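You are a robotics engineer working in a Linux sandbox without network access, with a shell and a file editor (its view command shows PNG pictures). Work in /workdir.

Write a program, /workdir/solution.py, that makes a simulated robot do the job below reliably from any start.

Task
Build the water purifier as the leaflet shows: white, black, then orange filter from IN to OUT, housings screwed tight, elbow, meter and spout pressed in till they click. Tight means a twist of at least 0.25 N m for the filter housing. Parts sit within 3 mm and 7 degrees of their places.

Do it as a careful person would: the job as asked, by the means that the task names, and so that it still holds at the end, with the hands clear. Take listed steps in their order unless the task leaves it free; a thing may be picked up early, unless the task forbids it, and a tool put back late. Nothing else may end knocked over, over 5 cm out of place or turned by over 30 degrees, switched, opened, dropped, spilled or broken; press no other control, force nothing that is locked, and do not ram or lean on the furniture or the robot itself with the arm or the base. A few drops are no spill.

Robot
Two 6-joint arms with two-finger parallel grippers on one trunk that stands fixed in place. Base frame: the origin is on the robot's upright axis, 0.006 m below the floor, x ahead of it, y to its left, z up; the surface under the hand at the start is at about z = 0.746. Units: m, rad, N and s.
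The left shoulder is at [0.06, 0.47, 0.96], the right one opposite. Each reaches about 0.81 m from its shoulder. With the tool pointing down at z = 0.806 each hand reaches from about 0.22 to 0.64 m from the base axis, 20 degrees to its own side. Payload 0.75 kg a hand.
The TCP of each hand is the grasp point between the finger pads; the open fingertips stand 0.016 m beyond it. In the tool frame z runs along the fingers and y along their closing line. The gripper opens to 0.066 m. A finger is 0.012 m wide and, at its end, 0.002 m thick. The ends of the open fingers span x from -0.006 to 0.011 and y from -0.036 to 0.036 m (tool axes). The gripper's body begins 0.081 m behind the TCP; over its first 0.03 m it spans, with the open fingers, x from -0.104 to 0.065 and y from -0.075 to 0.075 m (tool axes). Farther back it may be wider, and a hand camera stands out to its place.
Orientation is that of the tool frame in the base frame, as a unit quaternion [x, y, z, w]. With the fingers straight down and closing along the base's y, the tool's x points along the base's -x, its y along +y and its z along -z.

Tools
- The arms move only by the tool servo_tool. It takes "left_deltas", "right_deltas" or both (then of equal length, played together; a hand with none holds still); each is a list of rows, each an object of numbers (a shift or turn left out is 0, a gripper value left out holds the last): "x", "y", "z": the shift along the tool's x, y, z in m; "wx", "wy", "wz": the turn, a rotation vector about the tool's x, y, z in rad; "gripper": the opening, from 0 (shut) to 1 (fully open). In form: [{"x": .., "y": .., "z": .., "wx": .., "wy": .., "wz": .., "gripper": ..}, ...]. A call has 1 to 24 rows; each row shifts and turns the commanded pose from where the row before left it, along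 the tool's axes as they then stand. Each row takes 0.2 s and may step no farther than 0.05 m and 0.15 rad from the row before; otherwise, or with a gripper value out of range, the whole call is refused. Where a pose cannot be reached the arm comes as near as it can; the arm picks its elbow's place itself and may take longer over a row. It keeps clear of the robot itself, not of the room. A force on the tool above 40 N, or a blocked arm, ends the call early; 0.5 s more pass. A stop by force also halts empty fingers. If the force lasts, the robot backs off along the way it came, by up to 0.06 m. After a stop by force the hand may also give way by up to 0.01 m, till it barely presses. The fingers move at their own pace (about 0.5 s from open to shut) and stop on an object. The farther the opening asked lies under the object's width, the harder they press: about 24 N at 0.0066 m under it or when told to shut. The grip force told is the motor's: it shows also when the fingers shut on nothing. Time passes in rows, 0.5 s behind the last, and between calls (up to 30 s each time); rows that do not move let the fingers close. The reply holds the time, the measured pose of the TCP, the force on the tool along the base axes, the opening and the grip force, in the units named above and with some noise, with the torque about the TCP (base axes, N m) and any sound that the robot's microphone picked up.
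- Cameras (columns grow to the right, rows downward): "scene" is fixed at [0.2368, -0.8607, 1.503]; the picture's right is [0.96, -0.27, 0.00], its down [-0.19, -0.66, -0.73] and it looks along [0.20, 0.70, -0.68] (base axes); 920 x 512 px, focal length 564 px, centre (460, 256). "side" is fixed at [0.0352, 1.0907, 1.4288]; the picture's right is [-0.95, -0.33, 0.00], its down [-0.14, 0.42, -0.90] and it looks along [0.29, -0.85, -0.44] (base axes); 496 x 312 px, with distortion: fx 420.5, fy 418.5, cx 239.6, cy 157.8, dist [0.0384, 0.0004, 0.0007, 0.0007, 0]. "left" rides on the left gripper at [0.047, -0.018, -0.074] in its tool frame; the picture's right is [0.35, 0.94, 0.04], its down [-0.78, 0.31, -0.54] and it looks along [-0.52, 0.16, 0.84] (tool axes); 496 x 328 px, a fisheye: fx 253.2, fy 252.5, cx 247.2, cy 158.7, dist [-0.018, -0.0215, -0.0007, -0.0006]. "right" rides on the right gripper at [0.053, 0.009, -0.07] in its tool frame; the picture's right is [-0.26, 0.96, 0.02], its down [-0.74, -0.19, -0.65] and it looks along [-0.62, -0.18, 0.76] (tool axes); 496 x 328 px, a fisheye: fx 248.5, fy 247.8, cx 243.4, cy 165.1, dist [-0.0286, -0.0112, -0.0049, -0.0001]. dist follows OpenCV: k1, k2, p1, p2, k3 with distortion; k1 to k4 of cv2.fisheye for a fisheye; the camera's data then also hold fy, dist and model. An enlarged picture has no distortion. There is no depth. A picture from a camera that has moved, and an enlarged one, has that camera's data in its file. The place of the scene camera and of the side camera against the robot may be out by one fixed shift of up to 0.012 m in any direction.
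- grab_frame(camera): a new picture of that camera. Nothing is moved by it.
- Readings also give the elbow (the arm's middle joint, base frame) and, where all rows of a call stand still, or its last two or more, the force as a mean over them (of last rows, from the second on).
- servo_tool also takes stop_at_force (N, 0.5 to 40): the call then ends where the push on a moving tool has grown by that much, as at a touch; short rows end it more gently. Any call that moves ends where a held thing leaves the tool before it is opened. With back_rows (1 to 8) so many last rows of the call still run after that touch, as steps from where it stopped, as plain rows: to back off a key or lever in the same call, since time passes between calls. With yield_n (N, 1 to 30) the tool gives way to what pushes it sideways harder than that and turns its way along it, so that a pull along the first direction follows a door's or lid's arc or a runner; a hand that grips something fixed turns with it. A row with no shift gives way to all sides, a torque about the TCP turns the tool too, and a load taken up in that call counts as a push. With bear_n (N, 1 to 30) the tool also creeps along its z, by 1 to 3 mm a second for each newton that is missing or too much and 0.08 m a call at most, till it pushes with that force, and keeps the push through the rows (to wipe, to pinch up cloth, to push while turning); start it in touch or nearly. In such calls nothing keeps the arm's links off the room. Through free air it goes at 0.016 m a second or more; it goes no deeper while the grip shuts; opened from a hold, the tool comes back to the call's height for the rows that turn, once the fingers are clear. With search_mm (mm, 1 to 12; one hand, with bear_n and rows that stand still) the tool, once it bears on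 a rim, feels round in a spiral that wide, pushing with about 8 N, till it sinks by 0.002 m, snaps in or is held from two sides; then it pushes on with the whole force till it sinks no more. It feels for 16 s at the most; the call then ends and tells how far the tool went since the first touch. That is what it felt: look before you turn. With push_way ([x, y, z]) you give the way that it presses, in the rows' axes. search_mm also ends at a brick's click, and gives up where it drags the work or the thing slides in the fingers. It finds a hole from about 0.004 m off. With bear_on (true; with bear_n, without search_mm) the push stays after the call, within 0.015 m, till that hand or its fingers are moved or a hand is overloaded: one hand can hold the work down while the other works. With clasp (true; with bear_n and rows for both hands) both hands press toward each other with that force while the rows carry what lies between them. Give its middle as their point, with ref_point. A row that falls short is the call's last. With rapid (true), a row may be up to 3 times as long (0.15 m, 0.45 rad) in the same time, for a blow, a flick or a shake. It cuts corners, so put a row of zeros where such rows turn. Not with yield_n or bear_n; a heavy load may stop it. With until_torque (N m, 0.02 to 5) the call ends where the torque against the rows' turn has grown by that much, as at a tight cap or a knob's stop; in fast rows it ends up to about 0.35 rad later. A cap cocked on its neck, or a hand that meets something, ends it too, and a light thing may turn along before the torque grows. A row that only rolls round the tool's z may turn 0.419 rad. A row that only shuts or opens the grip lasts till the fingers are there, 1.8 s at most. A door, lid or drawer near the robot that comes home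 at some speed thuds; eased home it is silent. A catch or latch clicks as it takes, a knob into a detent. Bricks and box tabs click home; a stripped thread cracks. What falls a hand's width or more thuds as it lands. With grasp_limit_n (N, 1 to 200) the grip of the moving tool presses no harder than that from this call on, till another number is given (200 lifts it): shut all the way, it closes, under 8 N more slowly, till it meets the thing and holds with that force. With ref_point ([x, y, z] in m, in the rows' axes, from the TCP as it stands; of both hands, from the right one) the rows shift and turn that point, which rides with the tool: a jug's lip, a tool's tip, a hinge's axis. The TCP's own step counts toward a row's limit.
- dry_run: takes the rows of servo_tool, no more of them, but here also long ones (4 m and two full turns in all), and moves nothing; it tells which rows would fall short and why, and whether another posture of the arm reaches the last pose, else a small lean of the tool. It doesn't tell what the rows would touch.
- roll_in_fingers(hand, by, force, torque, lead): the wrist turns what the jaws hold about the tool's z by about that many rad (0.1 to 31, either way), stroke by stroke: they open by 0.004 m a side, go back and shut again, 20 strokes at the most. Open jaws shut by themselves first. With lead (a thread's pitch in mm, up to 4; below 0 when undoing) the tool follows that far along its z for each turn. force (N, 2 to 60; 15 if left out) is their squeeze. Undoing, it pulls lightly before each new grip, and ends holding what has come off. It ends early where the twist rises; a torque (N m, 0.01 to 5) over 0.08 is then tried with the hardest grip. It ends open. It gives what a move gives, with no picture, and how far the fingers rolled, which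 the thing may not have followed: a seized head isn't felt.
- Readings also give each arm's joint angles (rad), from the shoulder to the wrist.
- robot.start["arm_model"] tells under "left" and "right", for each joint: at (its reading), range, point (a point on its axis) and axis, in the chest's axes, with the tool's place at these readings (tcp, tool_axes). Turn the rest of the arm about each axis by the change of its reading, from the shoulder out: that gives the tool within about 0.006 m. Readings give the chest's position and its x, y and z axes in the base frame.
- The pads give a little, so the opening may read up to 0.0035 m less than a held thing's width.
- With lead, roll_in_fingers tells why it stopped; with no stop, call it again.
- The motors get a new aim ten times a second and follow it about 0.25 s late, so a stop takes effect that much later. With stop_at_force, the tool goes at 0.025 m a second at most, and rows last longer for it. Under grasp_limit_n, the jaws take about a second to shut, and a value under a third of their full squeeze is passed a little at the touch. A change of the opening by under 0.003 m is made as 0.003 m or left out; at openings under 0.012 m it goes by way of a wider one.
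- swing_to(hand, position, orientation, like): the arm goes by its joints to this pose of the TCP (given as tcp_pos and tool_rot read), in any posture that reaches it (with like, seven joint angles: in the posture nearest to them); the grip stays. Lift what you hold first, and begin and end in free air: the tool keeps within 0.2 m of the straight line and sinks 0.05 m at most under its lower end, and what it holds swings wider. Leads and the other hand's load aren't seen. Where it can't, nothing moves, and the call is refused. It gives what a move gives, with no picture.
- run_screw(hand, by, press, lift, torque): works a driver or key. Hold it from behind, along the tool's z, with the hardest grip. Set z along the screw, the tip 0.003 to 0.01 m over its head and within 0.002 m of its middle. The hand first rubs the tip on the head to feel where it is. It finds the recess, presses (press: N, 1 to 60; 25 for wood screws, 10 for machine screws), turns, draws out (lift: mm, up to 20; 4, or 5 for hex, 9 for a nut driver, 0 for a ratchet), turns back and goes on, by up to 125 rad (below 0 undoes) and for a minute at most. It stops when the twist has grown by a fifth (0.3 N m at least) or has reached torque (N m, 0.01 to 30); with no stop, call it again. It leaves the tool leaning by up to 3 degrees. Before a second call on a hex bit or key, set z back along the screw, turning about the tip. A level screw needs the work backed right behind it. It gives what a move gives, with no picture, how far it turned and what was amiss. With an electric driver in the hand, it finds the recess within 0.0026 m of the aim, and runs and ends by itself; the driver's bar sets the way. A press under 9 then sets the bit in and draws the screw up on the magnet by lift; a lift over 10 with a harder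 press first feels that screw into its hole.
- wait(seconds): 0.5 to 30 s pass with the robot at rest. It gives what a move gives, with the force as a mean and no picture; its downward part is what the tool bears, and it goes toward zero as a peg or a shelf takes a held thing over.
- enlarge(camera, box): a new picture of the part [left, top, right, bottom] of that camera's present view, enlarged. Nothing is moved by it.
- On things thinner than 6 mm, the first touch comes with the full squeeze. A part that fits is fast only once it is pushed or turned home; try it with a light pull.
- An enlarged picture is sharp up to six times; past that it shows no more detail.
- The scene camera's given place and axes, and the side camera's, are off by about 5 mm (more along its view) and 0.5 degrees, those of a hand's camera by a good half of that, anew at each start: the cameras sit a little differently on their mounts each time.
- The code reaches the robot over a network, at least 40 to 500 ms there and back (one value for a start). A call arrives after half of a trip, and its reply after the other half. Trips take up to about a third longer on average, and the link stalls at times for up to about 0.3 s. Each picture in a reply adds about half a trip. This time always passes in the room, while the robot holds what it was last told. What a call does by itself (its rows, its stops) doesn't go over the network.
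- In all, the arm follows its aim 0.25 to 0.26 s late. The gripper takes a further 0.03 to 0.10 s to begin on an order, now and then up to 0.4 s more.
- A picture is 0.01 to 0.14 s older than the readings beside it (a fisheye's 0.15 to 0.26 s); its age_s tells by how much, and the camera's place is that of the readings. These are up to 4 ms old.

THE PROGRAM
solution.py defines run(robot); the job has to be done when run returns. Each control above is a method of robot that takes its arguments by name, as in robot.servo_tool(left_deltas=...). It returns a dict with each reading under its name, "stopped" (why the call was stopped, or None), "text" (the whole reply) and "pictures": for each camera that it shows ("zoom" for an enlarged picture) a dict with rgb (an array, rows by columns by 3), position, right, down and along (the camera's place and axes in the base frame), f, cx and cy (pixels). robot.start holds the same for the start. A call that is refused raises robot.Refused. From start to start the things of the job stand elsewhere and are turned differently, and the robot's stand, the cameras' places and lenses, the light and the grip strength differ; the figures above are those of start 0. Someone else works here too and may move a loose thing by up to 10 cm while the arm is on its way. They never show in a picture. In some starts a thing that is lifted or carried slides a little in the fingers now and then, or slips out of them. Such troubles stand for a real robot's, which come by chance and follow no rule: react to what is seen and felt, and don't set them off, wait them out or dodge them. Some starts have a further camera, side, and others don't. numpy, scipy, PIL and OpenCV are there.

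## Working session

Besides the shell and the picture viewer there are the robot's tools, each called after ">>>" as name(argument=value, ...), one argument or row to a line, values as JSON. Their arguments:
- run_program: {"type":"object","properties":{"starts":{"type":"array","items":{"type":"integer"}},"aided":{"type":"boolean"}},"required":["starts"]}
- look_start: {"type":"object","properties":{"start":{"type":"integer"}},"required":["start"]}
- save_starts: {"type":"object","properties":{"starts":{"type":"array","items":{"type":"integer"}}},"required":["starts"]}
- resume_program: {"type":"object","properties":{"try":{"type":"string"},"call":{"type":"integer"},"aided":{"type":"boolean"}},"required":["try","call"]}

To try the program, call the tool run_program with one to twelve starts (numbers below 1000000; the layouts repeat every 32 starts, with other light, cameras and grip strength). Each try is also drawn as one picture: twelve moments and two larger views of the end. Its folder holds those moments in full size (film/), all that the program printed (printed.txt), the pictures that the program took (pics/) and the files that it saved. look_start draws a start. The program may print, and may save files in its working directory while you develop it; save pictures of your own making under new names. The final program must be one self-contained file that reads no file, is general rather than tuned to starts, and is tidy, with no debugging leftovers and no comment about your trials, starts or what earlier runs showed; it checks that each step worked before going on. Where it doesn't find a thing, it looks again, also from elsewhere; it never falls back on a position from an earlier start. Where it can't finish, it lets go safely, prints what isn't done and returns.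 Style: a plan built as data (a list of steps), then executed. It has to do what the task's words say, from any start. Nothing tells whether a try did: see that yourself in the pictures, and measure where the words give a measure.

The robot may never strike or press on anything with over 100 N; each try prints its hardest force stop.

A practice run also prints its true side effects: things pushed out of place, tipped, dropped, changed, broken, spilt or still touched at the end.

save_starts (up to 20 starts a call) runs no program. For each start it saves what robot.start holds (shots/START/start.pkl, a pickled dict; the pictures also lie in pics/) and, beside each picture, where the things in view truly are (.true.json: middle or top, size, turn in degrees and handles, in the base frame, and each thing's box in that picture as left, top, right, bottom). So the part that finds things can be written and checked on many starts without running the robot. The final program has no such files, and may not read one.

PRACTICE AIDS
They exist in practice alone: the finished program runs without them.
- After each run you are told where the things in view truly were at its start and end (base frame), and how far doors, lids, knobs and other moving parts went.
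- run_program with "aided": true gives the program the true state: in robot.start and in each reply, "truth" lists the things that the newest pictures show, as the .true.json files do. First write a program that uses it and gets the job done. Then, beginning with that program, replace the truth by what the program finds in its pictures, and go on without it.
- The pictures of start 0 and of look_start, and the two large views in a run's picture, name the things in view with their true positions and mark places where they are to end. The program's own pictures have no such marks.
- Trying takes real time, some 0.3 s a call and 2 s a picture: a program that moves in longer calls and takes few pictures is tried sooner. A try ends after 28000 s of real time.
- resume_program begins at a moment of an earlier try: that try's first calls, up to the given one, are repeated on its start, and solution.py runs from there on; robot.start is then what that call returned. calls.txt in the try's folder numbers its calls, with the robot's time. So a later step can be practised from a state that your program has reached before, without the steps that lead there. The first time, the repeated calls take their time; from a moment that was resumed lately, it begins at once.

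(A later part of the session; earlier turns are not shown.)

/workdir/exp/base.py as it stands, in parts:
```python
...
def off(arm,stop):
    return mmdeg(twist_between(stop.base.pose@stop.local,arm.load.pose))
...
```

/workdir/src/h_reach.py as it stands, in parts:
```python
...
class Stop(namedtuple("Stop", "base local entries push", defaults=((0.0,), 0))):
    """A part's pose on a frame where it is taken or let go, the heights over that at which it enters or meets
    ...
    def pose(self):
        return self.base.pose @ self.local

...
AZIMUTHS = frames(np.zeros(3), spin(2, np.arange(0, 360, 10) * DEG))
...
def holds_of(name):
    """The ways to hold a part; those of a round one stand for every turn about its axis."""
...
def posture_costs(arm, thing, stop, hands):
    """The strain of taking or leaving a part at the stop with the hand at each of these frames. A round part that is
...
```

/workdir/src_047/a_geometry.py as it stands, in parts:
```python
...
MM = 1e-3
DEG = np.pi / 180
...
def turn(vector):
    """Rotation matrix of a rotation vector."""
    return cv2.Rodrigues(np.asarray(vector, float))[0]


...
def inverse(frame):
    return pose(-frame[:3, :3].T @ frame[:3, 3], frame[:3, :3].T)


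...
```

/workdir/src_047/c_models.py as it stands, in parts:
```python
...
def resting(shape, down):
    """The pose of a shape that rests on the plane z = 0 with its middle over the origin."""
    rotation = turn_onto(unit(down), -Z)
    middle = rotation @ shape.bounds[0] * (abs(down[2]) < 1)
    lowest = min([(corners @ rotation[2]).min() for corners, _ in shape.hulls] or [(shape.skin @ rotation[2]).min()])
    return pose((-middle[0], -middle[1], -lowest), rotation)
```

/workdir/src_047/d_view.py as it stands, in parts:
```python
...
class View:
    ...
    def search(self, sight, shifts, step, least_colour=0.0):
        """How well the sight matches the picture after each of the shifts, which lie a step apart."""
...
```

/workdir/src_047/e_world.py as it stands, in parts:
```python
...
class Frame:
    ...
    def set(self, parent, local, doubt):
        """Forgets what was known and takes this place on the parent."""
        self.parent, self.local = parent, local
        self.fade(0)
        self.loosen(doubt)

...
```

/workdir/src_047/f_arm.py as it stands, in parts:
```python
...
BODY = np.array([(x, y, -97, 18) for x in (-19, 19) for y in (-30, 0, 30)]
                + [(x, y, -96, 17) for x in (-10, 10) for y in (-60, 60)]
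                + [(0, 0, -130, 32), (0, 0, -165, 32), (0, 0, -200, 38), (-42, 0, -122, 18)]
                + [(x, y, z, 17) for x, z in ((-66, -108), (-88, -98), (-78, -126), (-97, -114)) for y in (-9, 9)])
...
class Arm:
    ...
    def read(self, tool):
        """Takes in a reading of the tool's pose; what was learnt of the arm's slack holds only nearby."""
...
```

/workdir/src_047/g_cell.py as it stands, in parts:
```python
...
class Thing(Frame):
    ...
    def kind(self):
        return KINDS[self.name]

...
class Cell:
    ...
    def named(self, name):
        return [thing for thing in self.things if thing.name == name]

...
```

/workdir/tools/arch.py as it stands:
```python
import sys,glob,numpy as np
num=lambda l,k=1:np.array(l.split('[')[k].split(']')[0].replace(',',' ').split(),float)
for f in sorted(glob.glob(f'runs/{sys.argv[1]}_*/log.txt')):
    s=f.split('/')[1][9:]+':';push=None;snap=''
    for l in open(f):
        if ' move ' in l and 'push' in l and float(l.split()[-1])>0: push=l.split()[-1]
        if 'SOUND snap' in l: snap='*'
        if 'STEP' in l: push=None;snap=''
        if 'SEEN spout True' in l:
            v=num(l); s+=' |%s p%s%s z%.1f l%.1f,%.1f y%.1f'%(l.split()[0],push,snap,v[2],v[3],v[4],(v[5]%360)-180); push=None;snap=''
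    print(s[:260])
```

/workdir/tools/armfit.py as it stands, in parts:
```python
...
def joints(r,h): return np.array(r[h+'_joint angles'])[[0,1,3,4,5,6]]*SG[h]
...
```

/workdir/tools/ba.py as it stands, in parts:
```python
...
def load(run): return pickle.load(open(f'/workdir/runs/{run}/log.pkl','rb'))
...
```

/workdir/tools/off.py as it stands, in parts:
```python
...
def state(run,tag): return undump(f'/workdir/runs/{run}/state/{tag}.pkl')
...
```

>>> run_program(
  starts=[143,144,145,146,147,148,149,150],
)

```text
start 143: the program ran to its end; ended at 1703 s after 1123 calls; force stops 0; side effects: none; picture: runs/048_start143/film.png
truly, at the start (base frame, m): sealing ring middle [0.299, 0.082, 0.751], turned -100.0 degrees; white filter middle [0.614, -0.364, 0.782], turned 16.0 degrees; filter plug middle [0.562, -0.014, 0.743], turned 115.0 degrees; sealing ring middle [0.282, -0.002, 0.751], turned -106.0 degrees; black filter middle [0.411, -0.436, 0.782], turned 148.0 degrees; filter plug middle [0.294, -0.178, 0.743], turned -138.0 degrees; sealing ring middle [0.264, -0.095, 0.751], turned 77.0 degrees; orange filter middle [0.409, -0.208, 0.782], turned 20.0 degrees; filter plug middle [0.264, -0.249, 0.743], turned -16.0 degrees; inlet strainer middle [0.307, -0.287, 0.743], turned 21.0 degrees; flow restrictor middle [0.595, 0.371, 0.743], turned 38.0 degrees; filter housing middle [0.498, 0.245, 0.764], turned -74.0 degrees; filter housing middle [0.431, 0.496, 0.764], turned -166.0 degrees; filter housing middle [0.704, 0.432, 0.764], turned 5.0 degrees; inlet elbow middle [0.347, 0.374, 0.744], turned -161.0 degrees; pressure meter middle [0.693, 0.282, 0.755], turned -85.0 degrees
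truly, at the end (base frame, m): sealing ring middle [0.463, 0.109, 0.767], turned 154.0 degrees; white filter middle [0.463, 0.109, 0.828], turned 80.0 degrees; filter plug middle [0.445, -0.069, 0.876], turned 178.0 degrees; sealing ring middle [0.453, 0.02, 0.767], turned 11.0 degrees; black filter middle [0.454, 0.02, 0.828], turned -19.0 degrees; filter plug middle [0.463, 0.109, 0.876], turned 156.0 degrees; sealing ring middle [0.445, -0.07, 0.767], turned 179.0 degrees; orange filter middle [0.446, -0.07, 0.828], turned 103.0 degrees; filter plug middle [0.454, 0.019, 0.876], turned -122.0 degrees; inlet strainer middle [0.387, 0.151, 0.773], turned -46.0 degrees; flow restrictor middle [0.365, -0.097, 0.773], turned 55.0 degrees; filter housing middle [0.454, 0.02, 0.831], turned 94.0 degrees; filter housing middle [0.462, 0.109, 0.831], turned 95.0 degrees; filter housing middle [0.446, -0.07, 0.831], turned 163.0 degrees; inlet elbow middle [0.388, 0.158, 0.811], turned -96.0 degrees; pressure meter middle [0.38, 0.072, 0.787], turned -22.0 degrees
DONE 1003:spout is not seen in fingers|1014:spout is not seen in fingers
calls 1123 pics 308 sim 1702s cpu 99s mem 405MB

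start 144: the program ran to its end; ended at 1829 s after 1202 calls; force stops 0; side effects: none; picture: runs/048_start144/film.png
truly, at the start (base frame, m): sealing ring middle [0.354, 0.048, 0.761], turned 97.0 degrees; white filter middle [0.345, -0.247, 0.792], turned 2.0 degrees; filter plug middle [0.556, -0.216, 0.753], turned -106.0 degrees; sealing ring middle [0.365, -0.041, 0.761], turned -61.0 degrees; black filter middle [0.6, -0.115, 0.792], turned -17.0 degrees; filter plug middle [0.625, -0.362, 0.753], turned -139.0 degrees; sealing ring middle [0.373, -0.131, 0.761], turned 93.0 degrees; orange filter middle [0.378, -0.466, 0.792], turned -57.0 degrees; filter plug middle [0.605, -0.039, 0.753], turned -19.0 degrees; inlet strainer middle [0.487, -0.379, 0.753], turned 117.0 degrees; flow restrictor middle [0.519, -0.332, 0.753], turned 114.0 degrees; filter housing middle [0.478, 0.19, 0.774], turned 22.0 degrees; filter housing middle [0.629, 0.353, 0.774], turned -32.0 degrees; filter housing middle [0.467, 0.455, 0.774], turned 6.0 degrees; inlet elbow middle [0.465, 0.344, 0.754], turned 20.0 degrees; pressure meter middle [0.274, 0.366, 0.765], turned -126.0 degrees
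truly, at the end (base frame, m): sealing ring middle [0.502, 0.074, 0.777], turned 3.0 degrees; white filter middle [0.502, 0.074, 0.838], turned -132.0 degrees; filter plug middle [0.501, 0.073, 0.886], turned -127.0 degrees; sealing ring middle [0.513, -0.016, 0.777], turned -42.0 degrees; black filter middle [0.513, -0.016, 0.838], turned 40.0 degrees; filter plug middle [0.522, -0.105, 0.886], turned -32.0 degrees; sealing ring middle [0.523, -0.106, 0.777], turned 20.0 degrees; orange filter middle [0.523, -0.105, 0.838], turned -160.0 degrees; inlet strainer middle [0.421, 0.099, 0.783], turned -65.0 degrees; flow restrictor middle [0.45, -0.149, 0.783], turned -69.0 degrees; filter housing middle [0.502, 0.074, 0.841], turned 78.0 degrees; filter housing middle [0.513, -0.016, 0.841], turned 168.0 degrees; filter housing middle [0.523, -0.105, 0.841], turned -163.0 degrees; inlet elbow middle [0.42, 0.106, 0.821], turned -84.0 degrees; pressure meter middle [0.43, 0.02, 0.797], turned 41.0 degrees; outlet spout middle [0.426, -0.151, 0.853], turned -85.0 degrees
DONE 387:plug is not where it was
calls 1202 pics 297 sim 1828s cpu 113s mem 282MB

start 145: the program ran to its end; ended at 2169 s after 1248 calls; force stops 0; side effects: none; picture: runs/048_start145/film.png
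truly, at the start (base frame, m): sealing ring middle [0.302, 0.032, 0.765], turned 92.0 degrees; white filter middle [0.49, -0.312, 0.796], turned -152.0 degrees; filter plug middle [0.58, -0.004, 0.757], turned -150.0 degrees; sealing ring middle [0.305, -0.061, 0.765], turned 91.0 degrees; black filter middle [0.61, -0.146, 0.796], turned 97.0 degrees; filter plug middle [0.492, 0.119, 0.757], turned 13.0 degrees; sealing ring middle [0.31, -0.151, 0.765], turned -88.0 degrees; orange filter middle [0.324, -0.296, 0.796], turned 116.0 degrees; filter plug middle [0.443, -0.305, 0.757], turned -17.0 degrees; inlet strainer middle [0.579, -0.327, 0.758], turned 74.0 degrees; flow restrictor middle [0.373, -0.14, 0.758], turned 43.0 degrees; filter housing middle [0.595, 0.115, 0.778], turned 63.0 degrees; filter housing middle [0.61, 0.269, 0.778], turned -21.0 degrees; filter housing middle [0.498, 0.353, 0.778], turned 84.0 degrees; inlet elbow middle [0.438, 0.183, 0.758], turned -95.0 degrees; pressure meter middle [0.369, 0.406, 0.77], turned 81.0 degrees
truly, at the end (base frame, m): sealing ring middle [0.489, 0.031, 0.781], turned -158.0 degrees; white filter middle [0.491, 0.031, 0.842], turned 6.0 degrees; filter plug middle [0.49, 0.032, 0.89], turned 90.0 degrees; sealing ring middle [0.491, -0.059, 0.781], turned -102.0 degrees; black filter middle [0.49, -0.059, 0.842], turned 116.0 degrees; filter plug middle [0.489, -0.148, 0.89], turned 42.0 degrees; sealing ring middle [0.49, -0.148, 0.781], turned 102.0 degrees; orange filter middle [0.49, -0.149, 0.842], turned 36.0 degrees; filter plug middle [0.49, -0.059, 0.89], turned -125.0 degrees; inlet strainer middle [0.413, 0.066, 0.788], turned -179.0 degrees; flow restrictor middle [0.412, -0.184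, 0.788], turned 32.0 degrees; filter housing middle [0.49, -0.059, 0.845], turned 71.0 degrees; filter housing middle [0.49, -0.149, 0.845], turned 151.0 degrees; filter housing middle [0.49, 0.031, 0.845], turned 160.0 degrees; inlet elbow middle [0.412, 0.074, 0.825], turned -90.0 degrees; pressure meter middle [0.412, -0.014, 0.802], turned -120.0 degrees
DONE 130:ring is not where it was|427:plug is not where it was
calls 1248 pics 306 sim 2168s cpu 112s mem 222MB

start 146: the program ran to its end; ended at 1925 s after 1231 calls; force stops 0; side effects: none; picture: runs/048_start146/film.png
truly, at the start (base frame, m): sealing ring middle [0.362, -0.056, 0.758], turned 81.0 degrees; white filter middle [0.499, -0.304, 0.789], turned 64.0 degrees; filter plug middle [0.607, -0.15, 0.75], turned 36.0 degrees; sealing ring middle [0.344, -0.148, 0.758], turned 78.0 degrees; black filter middle [0.339, -0.426, 0.789], turned -169.0 degrees; filter plug middle [0.5, -0.477, 0.75], turned -167.0 degrees; sealing ring middle [0.323, -0.232, 0.758], turned 77.0 degrees; orange filter middle [0.601, -0.496, 0.789], turned -92.0 degrees; filter plug middle [0.612, -0.301, 0.75], turned 155.0 degrees; inlet strainer middle [0.333, 0.37, 0.751], turned 91.0 degrees; flow restrictor middle [0.443, -0.29, 0.751], turned 139.0 degrees; filter housing middle [0.642, 0.121, 0.771], turned 32.0 degrees; filter housing middle [0.711, 0.368, 0.771], turned 38.0 degrees; filter housing middle [0.525, 0.157, 0.771], turned -121.0 degrees; inlet elbow middle [0.375, 0.143, 0.751], turned 134.0 degrees; pressure meter middle [0.605, 0.314, 0.763], turned -7.0 degrees
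truly, at the end (base frame, m): sealing ring middle [0.534, 0.042, 0.774], turned 174.0 degrees; white filter middle [0.534, 0.043, 0.836], turned 129.0 degrees; filter plug middle [0.516, -0.136, 0.883], turned 41.0 degrees; sealing ring middle [0.515, -0.137, 0.774], turned -126.0 degrees; black filter middle [0.524, -0.047, 0.835], turned 27.0 degrees; filter plug middle [0.524, -0.048, 0.884], turned 14.0 degrees; sealing ring middle [0.525, -0.046, 0.774], turned -78.0 degrees; orange filter middle [0.515, -0.136, 0.835], turned 4.0 degrees; filter plug middle [0.534, 0.042, 0.884], turned -128.0 degrees; inlet strainer middle [0.459, 0.086, 0.781], turned -65.0 degrees; flow restrictor middle [0.434, -0.163, 0.781], turned -67.0 degrees; filter housing middle [0.515, -0.136, 0.838], turned 63.0 degrees; filter housing middle [0.524, -0.047, 0.838], turned 102.0 degrees; filter housing middle [0.533, 0.043, 0.838], turned 103.0 degrees; inlet elbow middle [0.46, 0.092, 0.818], turned -96.0 degrees; pressure meter middle [0.451, 0.006, 0.795], turned 36.0 degrees
DONE 114:ring is not where it was
calls 1231 pics 295 sim 1924s cpu 142s mem 285MB

start 147: the program ran to its end; ended at 1832 s after 1198 calls; force stops 0; side effects: none; picture: runs/048_start147/film.png
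truly, at the start (base frame, m): sealing ring middle [0.357, -0.04, 0.763], turned -69.0 degrees; white filter middle [0.664, -0.489, 0.794], turned 132.0 degrees; filter plug middle [0.414, -0.088, 0.755], turned 174.0 degrees; sealing ring middle [0.352, -0.132, 0.763], turned -95.0 degrees; black filter middle [0.62, -0.322, 0.794], turned -152.0 degrees; filter plug middle [0.603, -0.168, 0.755], turned -136.0 degrees; sealing ring middle [0.348, -0.223, 0.763], turned 86.0 degrees; orange filter middle [0.408, -0.454, 0.794], turned -108.0 degrees; filter plug middle [0.445, -0.527, 0.755], turned -63.0 degrees; inlet strainer middle [0.487, -0.381, 0.756], turned 95.0 degrees; flow restrictor middle [0.561, -0.613, 0.756], turned -18.0 degrees; filter housing middle [0.395, 0.369, 0.776], turned -156.0 degrees; filter housing middle [0.614, 0.104, 0.776], turned 54.0 degrees; filter housing middle [0.503, 0.144, 0.776], turned 103.0 degrees; inlet elbow middle [0.555, 0.255, 0.756], turned -108.0 degrees; pressure meter middle [0.395, 0.167, 0.774], turned 92.0 degrees
truly, at the end (base frame, m): sealing ring middle [0.539, -0.24, 0.779], turned -164.0 degrees; white filter middle [0.555, -0.061, 0.84], turned -161.0 degrees; filter plug middle [0.547, -0.152, 0.888], turned -151.0 degrees; sealing ring middle [0.547, -0.15, 0.779], turned -128.0 degrees; black filter middle [0.547, -0.151, 0.84], turned -125.0 degrees; sealing ring middle [0.555, -0.062, 0.779], turned -81.0 degrees; orange filter middle [0.539, -0.241, 0.841], turned 178.0 degrees; filter plug middle [0.554, -0.062, 0.888], turned 113.0 degrees; inlet strainer middle [0.48, -0.02, 0.786], turned -60.0 degrees; filter housing middle [0.554, -0.061, 0.843], turned 139.0 degrees; filter housing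 middle [0.54, -0.24, 0.843], turned -35.0 degrees; filter housing middle [0.547, -0.151, 0.843], turned -4.0 degrees; inlet elbow middle [0.48, -0.013, 0.823], turned -94.0 degrees; pressure meter middle [0.473, -0.099, 0.8], turned -162.0 degrees; outlet spout middle [0.436, -0.266, 0.855], turned -97.0 degrees
DONE 
calls 1198 pics 285 sim 1831s cpu 101s mem 228MB

start 148: the program ran to its end; ended at 1989 s after 1260 calls; force stops 0; side effects: none; picture: runs/048_start148/film.png
truly, at the start (base frame, m): sealing ring middle [0.33, 0.11, 0.758], turned 95.0 degrees; white filter middle [0.565, -0.193, 0.789], turned 88.0 degrees; filter plug middle [0.591, 0.014, 0.75], turned 24.0 degrees; sealing ring middle [0.343, 0.021, 0.758], turned 103.0 degrees; black filter middle [0.633, -0.121, 0.789], turned 38.0 degrees; filter plug middle [0.617, 0.113, 0.75], turned -27.0 degrees; sealing ring middle [0.356, -0.067, 0.758], turned -78.0 degrees; orange filter middle [0.585, -0.306, 0.789], turned 113.0 degrees; filter plug middle [0.7, -0.242, 0.75], turned -13.0 degrees; inlet strainer middle [0.452, -0.214, 0.75], turned 120.0 degrees; flow restrictor middle [0.407, -0.441, 0.75], turned 84.0 degrees; filter housing middle [0.368, 0.455, 0.771], turned 97.0 degrees; filter housing middle [0.531, 0.231, 0.771], turned 25.0 degrees; filter housing middle [0.42, 0.3, 0.771], turned -131.0 degrees; inlet elbow middle [0.582, 0.496, 0.751], turned 175.0 degrees; pressure meter middle [0.601, 0.34, 0.762], turned 20.0 degrees
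truly, at the end (base frame, m): sealing ring middle [0.5, 0.103, 0.774], turned -28.0 degrees; white filter middle [0.5, 0.104, 0.835], turned 55.0 degrees; filter plug middle [0.5, 0.105, 0.883], turned -160.0 degrees; sealing ring middle [0.51, 0.013, 0.774], turned 121.0 degrees; black filter middle [0.51, 0.013, 0.835], turned 14.0 degrees; filter plug middle [0.52, -0.076, 0.883], turned -21.0 degrees; sealing ring middle [0.521, -0.075, 0.774], turned -82.0 degrees; orange filter middle [0.52, -0.076, 0.835], turned -109.0 degrees; filter plug middle [0.51, 0.013, 0.883], turned 13.0 degrees; inlet strainer middle [0.418, 0.129, 0.78], turned 178.0 degrees; flow restrictor middle [0.447, -0.119, 0.78], turned -103.0 degrees; filter housing middle [0.5, 0.103, 0.838], turned 86.0 degrees; filter housing middle [0.521, -0.076, 0.838], turned 116.0 degrees; filter housing middle [0.51, 0.014, 0.838], turned 118.0 degrees; inlet elbow middle [0.417, 0.136, 0.818], turned -83.0 degrees; pressure meter middle [0.427, 0.049, 0.794], turned 97.0 degrees
DONE 
calls 1260 pics 304 sim 1988s cpu 181s mem 278MB

start 149: the program ran to its end; ended at 293 s after 235 calls; force stops 0; side effects: none; picture: runs/048_start149/film.png
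truly, at the start (base frame, m): sealing ring middle [0.313, 0.008, 0.762], turned -63.0 degrees; white filter middle [0.795, -0.259, 0.793], turned 159.0 degrees; filter plug middle [0.458, -0.256, 0.754], turned -93.0 degrees; sealing ring middle [0.325, -0.08, 0.762], turned 96.0 degrees; black filter middle [0.757, -0.346, 0.793], turned -55.0 degrees; filter plug middle [0.632, -0.153, 0.754], turned 88.0 degrees; sealing ring middle [0.336, -0.17, 0.762], turned -65.0 degrees; orange filter middle [0.356, -0.387, 0.793], turned 151.0 degrees; filter plug middle [0.585, -0.298, 0.754], turned 93.0 degrees; inlet strainer middle [0.383, -0.043, 0.754], turned 110.0 degrees; flow restrictor middle [0.605, -0.094, 0.754], turned -118.0 degrees; filter housing middle [0.426, 0.257, 0.775], turned -95.0 degrees; filter housing middle [0.455, 0.404, 0.775], turned 72.0 degrees; filter housing middle [0.646, 0.266, 0.775], turned -171.0 degrees; inlet elbow middle [0.367, 0.135, 0.755], turned 67.0 degrees; pressure meter middle [0.364, 0.337, 0.766], turned 116.0 degrees
truly, at the end (base frame, m): sealing ring middle [0.512, 0.048, 0.778], turned -138.0 degrees; white filter middle [0.795, -0.259, 0.793], turned 159.0 degrees; filter plug middle [0.458, -0.256, 0.754], turned -93.0 degrees; sealing ring middle [0.52, -0.041, 0.778], turned 86.0 degrees; black filter middle [0.757, -0.346, 0.793], turned -55.0 degrees; filter plug middle [0.632, -0.153, 0.754], turned 88.0 degrees; sealing ring middle [0.528, -0.131, 0.778], turned -129.0 degrees; orange filter middle [0.356, -0.387, 0.793], turned 151.0 degrees; filter plug middle [0.585, -0.298, 0.754], turned 93.0 degrees; inlet strainer middle [0.383, -0.043, 0.754], turned 110.0 degrees; flow restrictor middle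 [0.389, -0.244, 0.754], turned -58.0 degrees; filter housing middle [0.426, 0.257, 0.775], turned -95.0 degrees; filter housing middle [0.455, 0.404, 0.775], turned 72.0 degrees; filter housing middle [0.646, 0.266, 0.775], turned -171.0 degrees; inlet elbow middle [0.367, 0.135, 0.755], turned 67.0 degrees; pressure meter middle [0.364, 0.337, 0.766], turned 116.0 degrees
FAILED 8 set the white filter on its spigot 221:no hand can bring white filter to its place|223:no hand can bring white filter to its place|225:no hand can bring white filter to its place|227:no hand can bring white filter to its place|229:no hand can bring white filter to its place|231:no hand can bring white filter to its place|233:no hand can bring white filter to its place
calls 235 pics 103 sim 286s cpu 43s mem 290MB

start 150: the program ran to its end; ended at 1870 s after 1178 calls; force stops 0; side effects: none; picture: runs/048_start150/film.png
truly, at the start (base frame, m): sealing ring middle [0.326, -0.133, 0.758], turned -69.0 degrees; white filter middle [0.634, -0.369, 0.789], turned -86.0 degrees; filter plug middle [0.348, -0.559, 0.75], turned -87.0 degrees; sealing ring middle [0.329, -0.223, 0.758], turned 92.0 degrees; black filter middle [0.347, -0.464, 0.789], turned -43.0 degrees; filter plug middle [0.591, -0.311, 0.75], turned -17.0 degrees; sealing ring middle [0.332, -0.313, 0.758], turned 92.0 degrees; orange filter middle [0.552, -0.741, 0.789], turned 59.0 degrees; filter plug middle [0.516, -0.444, 0.75], turned -120.0 degrees; inlet strainer middle [0.524, 0.165, 0.751], turned -147.0 degrees; flow restrictor middle [0.304, -0.55, 0.751], turned 96.0 degrees; filter housing middle [0.618, 0.036, 0.771], turned -109.0 degrees; filter housing middle [0.609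, 0.219, 0.771], turned -160.0 degrees; filter housing middle [0.447, 0.074, 0.771], turned 92.0 degrees; inlet elbow middle [0.505, 0.023, 0.751], turned 18.0 degrees; pressure meter middle [0.59, -0.181, 0.763], turned 133.0 degrees
truly, at the end (base frame, m): sealing ring middle [0.522, -0.33, 0.774], turned 34.0 degrees; white filter middle [0.522, -0.149, 0.835], turned -66.0 degrees; filter plug middle [0.522, -0.239, 0.883], turned -126.0 degrees; sealing ring middle [0.522, -0.149, 0.774], turned -128.0 degrees; black filter middle [0.522, -0.239, 0.835], turned -135.0 degrees; filter plug middle [0.521, -0.329, 0.883], turned 109.0 degrees; sealing ring middle [0.522, -0.239, 0.774], turned 157.0 degrees; orange filter middle [0.522, -0.329, 0.835], turned -101.0 degrees; filter plug middle [0.521, -0.15, 0.883], turned 15.0 degrees; inlet strainer middle [0.444, -0.114, 0.781], turned -105.0 degrees; filter housing middle [0.522, -0.329, 0.838], turned -118.0 degrees; filter housing middle [0.522, -0.149, 0.838], turned 162.0 degrees; filter housing middle [0.522, -0.239, 0.838], turned -110.0 degrees; inlet elbow middle [0.444, -0.107, 0.818], turned -89.0 degrees; pressure meter middle [0.444, -0.194, 0.795], turned -148.0 degrees; outlet spout middle [0.421, -0.365, 0.85], turned -87.0 degrees
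DONE 958:elbow did not go down into its place
calls 1178 pics 305 sim 1870s cpu 111s mem 292MB
```

```bash
cd /workdir; python tools/arch.py 048; cat tools/off.py; sed -n 1,229p src/c_models.py | grep -n -A75 "^Grip\|^class Grip" | head -130
```

```text
143: |1051 p6 z22.2 l-1.4,-2.8 y62.3 |1081 pNone z22.7 l-3.0,0.4 y-1.1 |1120 p11.5* z21.3 l0.0,-0.3 y0.4
144: |1164 pNone z21.1 l-2.5,-0.3 y-1.3 |1198 p5.5* z21.0 l0.1,-0.3 y-1.5
145: |1209 pNone z20.7 l-3.0,-0.3 y0.9 |1244 p3.0* z20.9 l0.2,0.1 y-0.8
146: |1103 pNone z4.0 l-1.4,-3.2 y59.6 |1151 pNone z21.7 l-3.0,0.4 y-1.7 |1227 p4.0* z20.9 l0.1,-0.4 y-0.7
147: |1156 pNone z21.0 l-3.0,-0.1 y0.8 |1195 p15.5* z20.8 l0.1,-0.1 y-1.2
148: |1129 pNone z4.3 l-2.8,-0.9 y28.8 |1180 pNone z20.7 l-2.2,-0.0 y-0.7 |1256 p1.0* z21.2 l-0.1,-0.1 y-0.8
149:
150: |1149 pNone z20.9 l-2.7,-0.0 y2.5 |1175 pNone* z20.6 l0.3,-0.3 y2.8
import os; os.environ['OMP_NUM_THREADS']='1'; os.environ['OPENBLAS_NUM_THREADS']='1'
os.makedirs('/tmp/off',exist_ok=True); os.chdir('/tmp/off')
exec(open('/workdir/tools/lib.py').read()); exec(compile(open('/workdir/tools/dev.py').read(),'dev.py','exec'))
def pic(run,n,name='zoom'):
    p=glob.glob(f'/workdir/runs/{run}/pics/{n:03d}_{name}.png')[0]; d=json.load(open(p[:-4]+'.json')); d={k:np.array(v) if isinstance(v,list) else v for k,v in d.items()}; d['rgb']=cv2.imread(p)[...,::-1].copy(); return d
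def state(run,tag): return undump(f'/workdir/runs/{run}/state/{tag}.pkl')
class Fake:
    Refused=Exception
    def __init__(s,run,n=0): s.run=run; s.files=sorted(glob.glob(f'/workdir/runs/{run}/pics/*_zoom.png')); s.i=n
    def enlarge(s,camera,box): s.i+=1; return {'pictures':{'zoom':pic(s.run,int(os.path.basename(s.files[s.i-1])[:3]))}}
TN={'sealing ring':'ring','filter plug':'plug','inlet strainer':'strainer','flow restrictor':'restrictor','filter housing':'housing','inlet elbow':'elbow','pressure meter':'meter'}
def truth(n):
    out={}
    for f in glob.glob(f'/workdir/shots/{n}/pics/*.true.json'):
        d=json.load(open(f)); d=d if isinstance(d,list) else d['things']
        for t in d: out[(t['name'],tuple(t['centre']))]=(TN.get(t['name'],t['name']),np.array(t['centre']))
    return list(out.values())
def pic_at(run,call):
    calls=[l.split() for l in open(f'/workdir/runs/{run}/calls.txt')]; k=sum(c[3]=='enlarge' for c in calls[:call]); f=sorted(glob.glob(f'/workdir/runs/{run}/pics/*_zoom.png'),key=lambda p:int(os.path.basename(p).split('_')[0]))
    return pic(run,int(os.path.basename(f[k-1]).split('_')[0]))
def cam_at(run,call):
    l=open(f'/workdir/runs/{run}/calls.txt').readlines()[call-1]; return next(n for n in ('scene','side','left','right') if n in l)
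def view_at(c,run,call,name):
    p=pic_at(run,call)
    if name in HANDS: c.arms[name].read(picture_pose(p)@inverse(c.arms[name].mount))
    return View(p,c.cameras[name])
def looks(run,what,lo=0,hi=9999):
    out=[]
    for l in open(f'/workdir/runs/{run}/log.txt'):
        w=l.split()
        if len(w)>4 and w[2]=='see' and what in l and lo<=int(w[0])<=hi: out.append((int(w[0]),w[3]))
    return list(dict.fromkeys(out))
192:Grip = namedtuple("Grip", "point width bite cost closing floor", defaults=(0, None, None))
193-# A kind of thing: what points down as it stands or lies, the likeliest first; the ways in which it may be put down;
194-# whether it is round; the poses, in its own frame, in which it looks much the same; and whether it is a thin tube.
195-Kind = namedtuple("Kind", "shape downs relays grips round twins thin", defaults=((-Z,), (), (), False, (), False))
196-
197-FILTER_GRIPS = (Grip((0, 0, 83), 38.5, 10), Grip((0, 0, 65), 38, 10, 0.4))
198-HOUSING_GRIPS = (Grip((0, 0, 110), 58.6, 10), Grip((0, 0, 85), 57, 10, 0.2), Grip((0, 0, 110), 58.6, 5, 0.8),
199-                 Grip((0, 0, 35), 57, 5, 1.2), Grip((0, 0, 9), 58.6, 6, 1.5))
200-PLUG_GRIPS = (Grip((0, 0, 13), 24, 3, floor=9.5),)
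201-INSERT_GRIPS = (Grip((0, 0, 13.5), 12, 4, floor=8),)
202-ELBOW_GRIPS = (Grip((8, 0, 36.5), 33, 3.5, 0, X), Grip((0, 0, 32), 17, 6, 0, Y))
203-SPOUT_GRIPS = (Grip((0, 0, 33), 11.8, 6, floor=25.5), Grip((0, 0, 50), 11.8, 6, 0.6), Grip((0, 0, 76), 11.8, 8, 1.2))
204-ELBOW_DOWNS = (Y - 0.05 * Z, -Y - 0.05 * Z)
205-ELBOW_TWINS = [pose(0.0407 * Z, turn(np.pi * unit(axis))) @ pose(-0.0407 * Z) for axis in (X, Z, X - Z)]
206-UPENDED = turn(np.pi * X)
207-KINDS = {
208-    "manifold": Kind(manifold_shape()),
209-    "leaflet": Kind(leaflet_shape()),
210-    "holder": Kind(holder_shape()),
211-    "rack": Kind(rack_shape()),
212-    "ring": Kind(ring_shape(), (-Z,), (-Z,), (Grip((0, 27.3, 2.5), 5, 2.5, floor=0),), True),
213-    **{f"{colour} filter": Kind(filter_shape(colour), (-Z, X), (-Z,), FILTER_GRIPS, True) for colour in BOSSES},
214-    "plug": Kind(plug_shape(), (-Z, Z, X - 0.55 * Z, X), (-Z,), PLUG_GRIPS, True, (pose(0.017 * Z, UPENDED),)),
215-    "housing": Kind(housing_shape(), (X, -Z, Z), (-Z, X), HOUSING_GRIPS, True, (pose(0.123 * Z, UPENDED),)),
216-    "strainer": Kind(insert_shape("grey", shiny=True), (-Z, X), (-Z,), INSERT_GRIPS, True),
217-    "restrictor": Kind(insert_shape("purple"), (-Z, X), (-Z,), INSERT_GRIPS, True),
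218-    "meter": Kind(meter_shape(), (-Z, Z, X - 0.48 * Z, X), (-Z,), (Grip((0, 0, 34), 38, 7),), True),
219-    "elbow": Kind(elbow_shape(), ELBOW_DOWNS, ELBOW_DOWNS, ELBOW_GRIPS, False, ELBOW_TWINS),
220-    "spout": Kind(spout_shape(), (Y, -Y), (Y, -Y), SPOUT_GRIPS, thin=True),
221-}
222-
223-
224-def resting(shape, down):
225-    """The pose of a shape that rests on the plane z = 0 with its middle over the origin."""
226-    rotation = turn_onto(unit(down), -Z)
227-    middle = rotation @ shape.bounds[0] * (abs(down[2]) < 1)
228-    lowest = min([(corners @ rotation[2]).min() for corners, _ in shape.hulls] or [(shape.skin @ rotation[2]).min()])
229-    return pose((-middle[0], -middle[1], -lowest), rotation)
```

```bash
cd /workdir && python - <<'E'
import pickle
s=pickle.load(open('shots/0/start.pkl','rb'))
for side in ('left','right'):
    m=s['arm_model'][side]
    print(side, {k:v for k,v in m.items() if k!='joints'} if isinstance(m,dict) else '')
    for j in (m['joints'] if isinstance(m,dict) and 'joints' in m else []): print(j)
E
grep -h "LEG white filter\|LEG black filter\|LEG orange filter" runs/*_start21/log.txt runs/*_start117/log.txt runs/048_start149/log.txt | head -20 | cut -c1-200
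```

```text
left {'at': [0.94335, 0.46426, 0.00017, 1.01473, 0.0, 1.68232, 0.93759], 'range': [[-3.05433, 3.05433], [-1.81514, 1.22173], [0.0, 0.0], [0.03491, 3.10669], [-3.05433, 3.05433], [-1.8326, 2.19911], [-3.05433, 3.05433]], 'point': [[0.06, 0.47, -0.0481], [0.06, 0.47, 0.0], [0.06, 0.47, 0.0], [0.1701, 0.3181, 0.2416], [0.287, 0.1569, 0.2599], [0.3455, 0.0763, 0.2691], [0.3443, 0.078, 0.1644]], 'axis': [[0.0, 0.0, -1.0], [0.8095, 0.5871, 0.0], [0.0, 0.0, 0.0], [0.8095, 0.5871, 0.0], [-0.5846, 0.8061, -0.0917], [0.8095, 0.5871, 0.0], [0.0116, -0.0159, 0.9998]], 'slides': [False, False, False, False, False, False, False], 'tcp': [0.3433, 0.0795, 0.0694], 'tool_axes': [[-0.9999, 0.0048, 0.0109], [0.005, 0.9999, 0.0159], [-0.0108, 0.0159, -0.9998]]}
right {'at': [0.69307, 0.06196, 0.0, 1.44897, -0.00017, 1.64742, 0.68993], 'range': [[-3.05433, 3.05433], [-1.81514, 1.22173], [0.0, 0.0], [0.03491, 3.10669], [-3.05433, 3.05433], [-1.8326, 2.19911], [-3.05433, 3.05433]], 'point': [[0.06, -0.47, -0.048], [0.06, -0.47, 0.0], [0.06, -0.47, 0.0], [0.12, -0.4202, 0.2957], [0.2736, -0.2926, 0.3077], [0.3504, -0.2288, 0.3137], [0.3491, -0.23, 0.2089]], 'axis': [[0.0, 0.0, 1.0], [-0.6389, 0.7693, 0.0], [0.0, 0.0, 0.0], [-0.6389, 0.7693, 0.0], [0.7679, 0.6377, 0.0598], [-0.6389, 0.7693, -0.0002], [-0.0128, -0.011, -0.9999]], 'slides': [False, False, False, False, False, False, False], 'tcp': [0.3479, -0.231, 0.114], 'tool_axes': [[-0.9999, -0.0023, 0.0121], [-0.0024, 0.9999, -0.0109], [-0.012, -0.011, -0.9999]]}
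 227  287.0 LEG white filter 6.6 0.1s right  tilt 60>60 w38 from [ 798.5 -259.1  792.9] to [ 0. 90. 16.] yaw 60 True
 242  309.4 LEG white filter 2.0 0.0s right held tilt 59>60 w38 from [ 796.7 -257.6  819.1] to [ 0. 90. 16.] yaw 60 True
 267  344.3 LEG black filter 2.6 0.0s right  tilt 50>50 w38 from [ 760.5 -346.9  792.9] to [ 0.  0. 16.] yaw -40 True
 280  359.2 LEG black filter 2.0 0.0s right held tilt 50>50 w38 from [ 764.3 -346.3  823.4] to [ 0.  0. 16.] yaw -40 True
 306  393.6 LEG orange filter 2.0 0.0s right  tilt 10>10 w38 from [ 359.8 -388.6  793. ] to [  0. -90.  16.] yaw -120 True
 320  411.0 LEG orange filter 2.0 0.0s right held tilt 9>10 w38 from [ 363.3 -387.8  828.7] to [  0. -90.  16.] yaw -120 True
 215  336.8 LEG white filter 6.7 0.1s right  tilt 60>60 w38 from [ 798.3 -258.9  792.7] to [ 0. 90. 16.] yaw 60 True
 231  364.3 LEG white filter 2.0 0.0s right held tilt 59>59 w38 from [ 798.7 -259.5  820.8] to [ 0. 90. 16.] yaw 60 True
 257  405.9 LEG black filter 2.6 0.0s right  tilt 50>50 w38 from [ 760.7 -346.5  792.4] to [ 0.  0. 16.] yaw -40 True
 274  431.0 LEG black filter 2.0 0.0s right held tilt 50>50 w38 from [ 761.3 -346.4  819.3] to [ 0.  0. 16.] yaw -40 True
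 299  460.0 LEG orange filter 2.0 0.1s right  tilt 10>10 w38 from [ 360.4 -388.6  792.5] to [  0. -90.  16.] yaw -10 True
 312  478.3 LEG orange filter 2.0 0.0s right held tilt 11>10 w38 from [ 361.2 -387.8  829. ] to [  0. -90.  16.] yaw -10 True
 218  280.2 LEG white filter inf 0.1s
 221  286.5 LEG white filter inf 0.1s
 221  286.5 LEG white filter inf 0.1s
 221  286.5 LEG white filter inf 0.1s
 221  286.5 LEG white filter inf 0.1s
 221  286.5 LEG white filter inf 0.1s
 221  286.5 LEG white filter inf 0.1s
 221  286.5 LEG white filter inf 0.1s
```

```bash
cd /workdir && cat > tools/reach.py <<'E'
exec(open('/workdir/tools/off.py').read())
w=state('048_start149','s7'); c=w.cell
arm=c.arms['right']; print('table',c.table.pose[2,3])
def reach(t,down,yaw,dz):
    rest=resting(t.shape,down); hs=np.array([h.frame for h in holds_of(t.name)]); az=AZIMUTHS if t.kind.round else AZIMUTHS[:1]
    turned=az@hs[:,None]; lo,hi=.5,.9
    for _ in range(9):
        r=(lo+hi)/2; p=pose(np.array([.06+r,-.47,dz]))@pose(rotation=turn(yaw*DEG*Z))@rest
        stop=Stop(c.table,inverse(c.table.pose)@p); hands=p@turned
        lows = hands[..., 2, 3] + (hands[..., 2, :3] @ (BODY[:, :3] * MM).T - BODY[:, 3] * MM).min(-1)
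        cs=posture_costs(arm,t,stop,hands[lows>dz])
        if np.isfinite(cs).any(): lo=r
        else: hi=r
    return lo
for name in ['ring','white filter','plug','strainer','housing','meter','elbow','spout']:
    t=c.named(name)[0]
    for down in t.kind.downs[:2]:
        print(name,down,[[round(reach(t,down,y,z)*1e3) for y in ((3,) if abs(down[2])==1 else range(3,360,45))] for z in (.733,.75)])
E
python tools/reach.py
python - <<'E'
import glob,json,numpy as np,re,collections
best=collections.defaultdict(list)
for f in glob.glob('/workdir/runs/0[2-4]*_start*/log.txt'):
    n=int(f.split('start')[1].split('/')[0]); seen=set()
    for l in open(f):
        m=re.search(r'LEG (.*?) [\d.]+ [\d.]+s (left|right)  tilt.*from \[(.*?)\]',l)
        if m:
            p=np.array(m[3].split(),float); r=min(np.hypot(p[0]-60,p[1]-s) for s in (470,-470))
            best[m[1].split()[-1]].append((round(r),n%32,n))
for k,v in best.items():
    d={}
    for r,l,n in sorted(v,reverse=True): d.setdefault(l,(r,n))
    print(k,list(d.values())[:7])
E
```

```text
table 0.7434748545437219
ring [-0. -0. -1.] [[731], [741]]
white filter [-0. -0. -1.] [[762], [770]]
white filter [1. 0. 0.] [[712, 717, 716, 754, 766, 751, 714, 716], [720, 724, 722, 763, 773, 759, 720, 722]]
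plug [-0. -0. -1.] [[731], [742]]
plug [0. 0. 1.] [[728], [738]]
strainer [-0. -0. -1.] [[730], [742]]
strainer [1. 0. 0.] [[724, 723, 716, 730, 733, 729, 716, 724], [734, 734, 723, 739, 743, 739, 722, 732]]
housing [1. 0. 0.] [[791, 771, 724, 773, 788, 770, 724, 775], [800, 777, 729, 782, 797, 777, 729, 784]]
housing [-0. -0. -1.] [[776], [781]]
meter [-0. -0. -1.] [[742], [752]]
meter [0. 0. 1.] [[726], [735]]
elbow [ 0.   1.  -0.1] [[597, 688, 739, 673, 597, 674, 709, 659], [599, 696, 746, 681, 600, 683, 715, 666]]
elbow [-0.  -1.  -0.1] [[596, 673, 709, 661, 598, 688, 739, 673], [599, 681, 715, 667, 601, 697, 746, 680]]
spout [0. 1. 0.] [[745, 753, 738, 702, 699, 716, 731, 751], [753, 761, 746, 708, 708, 723, 739, 759]]
spout [-0. -1. -0.] [[745, 748, 724, 718, 698, 703, 746, 749], [755, 754, 739, 726, 707, 709, 754, 756]]
ring [(581, 9), (571, 1), (553, 6), (547, 142), (536, 59), (533, 52), (533, 167)]
filter [(768, 117), (744, 102), (720, 34), (691, 1), (681, 137), (675, 136), (672, 106)]
plug [(725, 160), (723, 55), (717, 1), (700, 52), (693, 9), (690, 106), (686, 14)]
housing [(740, 9), (740, 1), (729, 92), (714, 139), (713, 104), (702, 150), (691, 101)]
elbow [(646, 59), (626, 150), (624, 115), (615, 32), (609, 102), (605, 138), (591, 140)]
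spout [(620, 1), (619, 9), (610, 55), (608, 112), (590, 146), (576, 128), (558, 148)]
strainer [(613, 5), (599, 9), (576, 23), (563, 8), (550, 150), (543, 3), (541, 14)]
restrictor [(653, 6), (609, 137), (583, 106), (581, 35), (580, 101), (554, 143), (539, 7)]
meter [(678, 102), (671, 111), (668, 28), (653, 160), (634, 95), (625, 139), (624, 1)]
```

```bash
cd /workdir && cat > /tmp/lim.py <<'E'
exec(open('/workdir/tools/off.py').read())
rows=[]
for f in sorted(glob.glob('/workdir/runs/0[2-4]*_start*/moves.pkl')):
    d=pickle.load(open(f,'rb'))
    for m in d:
        if m['q'][1]>1.19 or m['path'][-1][1]>1.2: rows.append((f.split('/')[3],m['call'],m['side'],round(m['path'][-1][1],3),round(m['q'][1],3),m['F']))
import collections
by=collections.defaultdict(list)
for r in rows: by[r[0],r[2]].append(r)
for k,v in by.items():
    try:
        w=state(k[0],'s5'); off=w.cell.arms[k[1]].joints.offsets[1]
    except Exception as e: off=np.nan
    r=max(v,key=lambda r:r[3]); print(k,len(v),'off %.3f'%off,r[1],r[3:],'maxread',max(x[4] for x in v))
E
python /tmp/lim.py; sed -n 20,190p src/c_models.py
```

```text
('022_start1', 'left') 1 off -0.003 199 (np.float64(1.204), np.float64(1.186), [-18.5, 9.9, 3.3]) maxread 1.186
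('023_start13', 'left') 5 off -0.003 684 (np.float64(1.237), np.float64(1.214), [-15.2, 11.3, 7.2]) maxread 1.22
('026_start1', 'left') 4 off -0.004 212 (np.float64(1.202), np.float64(1.204), [-19.4, 10.9, 4.0]) maxread 1.204
('026_start9', 'right') 1 off -0.001 646 (np.float64(1.196), np.float64(1.204), [-17.3, -7.7, 5.7]) maxread 1.204
('027_start16', 'right') 3 off -0.002 226 (np.float64(1.204), np.float64(1.202), [-18.8, -14.5, 2.9]) maxread 1.202
('027_start21', 'right') 5 off -0.002 239 (np.float64(1.216), np.float64(1.215), [-2.3, -1.6, -0.5]) maxread 1.216
('032_start31', 'left') 4 off -0.002 430 (np.float64(1.199), np.float64(1.201), [-7.4, 10.9, 6.1]) maxread 1.201
('033_start63', 'left') 2 off -0.005 400 (np.float64(1.176), np.float64(1.191), [3.1, -1.1, -6.7]) maxread 1.191
('034_start5', 'right') 3 off -0.003 139 (np.float64(1.473), np.float64(1.195), [21.0, -0.3, -2.5]) maxread 1.203
('034_start9', 'right') 6 off 0.003 1790 (np.float64(1.241), np.float64(1.23), [6.4, 3.9, 1.3]) maxread 1.23
('035_start9', 'left') 3 off 0.001 1573 (np.float64(1.195), np.float64(1.19), [-7.4, 7.0, 7.9]) maxread 1.19
('037_start104', 'right') 1 off -0.001 677 (np.float64(1.203), np.float64(1.187), [-15.5, -8.6, 5.9]) maxread 1.187
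('037_start106', 'right') 1 off 0.002 187 (np.float64(1.188), np.float64(1.193), [-16.8, -9.0, 5.1]) maxread 1.193
('037_start95', 'left') 1 off -0.003 396 (np.float64(1.18), np.float64(1.19), [16.2, -10.3, -4.7]) maxread 1.19
('038_start109', 'left') 4 off 0.001 778 (np.float64(1.223), np.float64(1.216), [-8.3, 5.0, 5.1]) maxread 1.216
('039_start109', 'left') 5 off 0.001 733 (np.float64(1.224), np.float64(1.213), [-16.9, 9.8, 5.1]) maxread 1.213
('039_start117', 'right') 5 off -0.002 228 (np.float64(1.211), np.float64(1.205), [-14.8, -7.1, 6.0]) maxread 1.212
('047_start141', 'left') 4 off 0.001 752 (np.float64(1.209), np.float64(1.217), [-16.3, 9.1, 6.1]) maxread 1.217
        shape.drum(12, top - 4, top, (x, y, 0), painted=False)
        shape.circle((x, y, top), 8.2)
        shape.paint(ring_of((x, y, top), 10, Z, 6))
    shape.colour = "grey"
    for y in BOSSES.values():
        shape.drum(24.5, 0, 14, (0, y, 0), painted=False)
        shape.face(22.5, 16, 2, (0, y, 0), painted=0)
        shape.drum(7, 16, 32, (0, y, 0), rims=(False, True), painted=False)
    for end in (1, -1):
        shape.hull(list(itertools.product((-44, -16), (140 * end, 170 * end), (-30, -24))))
    return shape


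def ring_shape():
    shape = Shape(3.0)
    shape.colour = "red"
    shape.circle((0, 0, 2.5), 27.3, Z, 2.6)
    centres = ring_of((0, 0, 2.5), 27.3, Z, 16)
    for a, b in zip(centres, np.roll(centres, 1, axis=0)):
        shape.rod(a, b, 2.2)
    shape.paint(centres + 2 * Z)
    return shape


def filter_shape(colour):
    shape = Shape(2.5)
    shape.colour = colour
    shape.drum(19, 6, 89, rims=(False, False))
    shape.colour = "grey"
    for low, end in ((0, 0), (89, 95)):
        shape.drum(19.5, low, low + 6, painted=False)
        shape.circle((0, 0, end), 8.5)
        shape.paint(ring_of((0, 0, end), 14, Z, 6))
    return shape


def plug_shape():
    shape = Shape(2.0, top_lit=True)
    shape.colour = "yellow"
    shape.face(6.1, 0, 1, axis=-Z)
    shape.drum(7.1, 1, 8.5, rims=(True, False), painted=False)
    shape.drum(12, 8.5, 16)
    shape.rod((0, 0, 16), (0, 0, 17), 11)
    shape.paint(np.vstack([ring_of((0, 0, 17), 7, Z, 6), ring_of((0, 0, 8.5), 9.5, Z, 4)]))
    return shape


def insert_shape(colour, shiny=False):
    shape = Shape(1.5, top_lit=shiny)
    shape.colour = "any" if shiny else colour
    shape.drum(6.1, 1, 17, painted=False)
    shape.colour = colour
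    for height in (6, 12):
        shape.paint(ring_of((0, 0, height), 6.1, Z, 10))
    shape.face(5.2, 18, 1)
    shape.face(5.2, 0, 1, axis=-Z)
    return shape


def meter_shape():
    shape = Shape(2.0)
    shape.colour = "brass"
    shape.drum(6, 0, 17, rims=(True, False))
    shape.drum(9.3, 17, 27.2, rims=(True, False), painted=False)
    shape.paint(ring_of((0, 0, 0), 3, Z, 3))
    shape.colour = "black"
    shape.drum(19, 27.2, 40.3)
    shape.paint(ring_of((0, 0, 27.2), 14, Z, 4))
    shape.colour = "white"
    shape.face(16.5, 41.7, 1.4)
    return shape


def bend(radius, height, angle, count):
    angles = np.linspace(0, angle, count)
    return np.c_[radius * (1 - np.cos(angles)), 0 * angles, height + radius * np.sin(angles)]


def elbow_shape():
    shape = Shape(2.0)
    shape.colour = "green"
    shape.drum(6.1, 0, 16.8, rims=(True, False))
    shape.drum(9.5, 16.8, 23.8)
    shape.drum(8.5, 23.8, 32.2, rims=(False, False))
    shape.pipe(bend(8.5, 32.2, np.pi / 2, 9), 8.5)
    shape.drum(8.5, 8.5, 20.3, (0, 0, 40.7), X, rims=(False, True))
    shape.colour = "white"
    shape.drum(7, 20.3, 24.4, (0, 0, 40.7), X, rims=(False, True))
    return shape


def spout_shape():
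    shape = Shape(2.5)
    shape.drum(6, 0, 17, rims=(True, False))
    shape.drum(9.5, 17, 24)
    shape.drum(5.9, 24, 84.1, rims=(False, False))
    shape.pipe(bend(*SPOUT_ARCH, np.pi, 25), 5.9)
    shape.drum(5.9, 69.1, 84.1, (49.8, 0, 0), rims=(True, False))
    return shape


def housing_shape():
    shape = Shape(3.5)
    shape.drum(28.5, 16, 100, rims=(False, False))
    shape.colour = "blue"
    shape.drum(29.4, 0, 16)
    shape.circle((0, 0, 0), 26.4)
    shape.drum(29.3, 100, 120)
    shape.face(26.3, 123, 3)
    return shape


def holder_shape():
    shape = Shape(3.0)
    shape.colour = "wood"
    shape.block((-22, 22), (-85, 85), (0, 5))
    for y in HOLDER_SOCKETS:
        shape.drum(13, 5, 23, (0, y, 0), painted=False)
        shape.circle((0, y, 23), 6.5)
        shape.paint(ring_of((0, y, 23), 9.5, Z, 4))
    return shape


def rack_shape():
    shape = Shape(5.0)
    shape.colour = "wood"
    shape.block((-30, 30), (-125, 125), (0, 4.5))
    for x in (-14, 14):
        shape.block((x - 3.8, x + 3.8), (-125, 125), (4.5, RACK_HEIGHT))
        shape.paint([(x, y, RACK_HEIGHT) for y in (-90, -45, 0, 45, 90)])
    return shape


def leaflet_shape():
    """The board leans back from its foot, which lies along y."""
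    shape, up = Shape(12.0), np.array([np.sin(30 * DEG), 0, np.cos(30 * DEG)])
    shape.colour = "white"
    corners = [y * Y + rise * up + 3 * Z for y, rise in ((-210, 0), (210, 0), (210, 297), (-210, 297))]
    shape.loop(corners)
    shape.hull(corners + [(150, y, 0) for y in (-170, 170)])
    shape.paint([y * Y + rise * up + 4 * Z for y, rise in itertools.product((-202, 202), (20, 100, 180, 280))])
    return shape


def fingers_shape(opening):
    """Both fingers in the tool's frame, at an opening in mm."""
    shape = Shape(1.5)
    shape.colour = "black"
    for side in (1, -1):
        corners = (FINGER + (0, opening / 2, 0)) * (1, side, 1)
        for a, b in ((0, 1), (1, 4), (2, 5)):
            shape.line(corners[a], corners[b])
        shape.hull(corners)
        shape.paint((np.array([(3, 1.2, 5), (0, 2.2, -5), (6, 2.2, -5)]) + (0, opening / 2, 0)) * (1, side, 1))
    return shape


BOSSES = {"white": 90, "black": 0, "orange": -90}
PORTS = {"IN": (-78, 125, 38), "METER": (-78, 45, 20), "OUT": (-78, -125, 38)}
HOLDER_SOCKETS = (-60, 0, 60)
SOCKET_FLOOR = 7
SPOUT_ARCH = (24.9, 84.1)
RACK_HEIGHT = 13.8
MANIFOLD_HEIGHT, TAB_HEIGHT = 30, 6
# Corners of a finger, with y counted outward from half the opening.
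FINGER = np.array([(8.45, 0, 16.3), (-1.55, 0, 16.3), (8.45, 1.4, 16.3), (-1.55, 1.4, 16.3), (-18.3, 4.7, -29.7),
                   (14.5, 15.3, -14.7), (19.6, 7, -40), (19, 26, -40), (-21, 6, -40), (-21, 14, -40)])

# A place for the fingers: the point between the pads (mm), the width there, how far that point lies from the
# fingertips, how much it is disliked, the way that the fingers close (None: any way across the part's axis), and the
```

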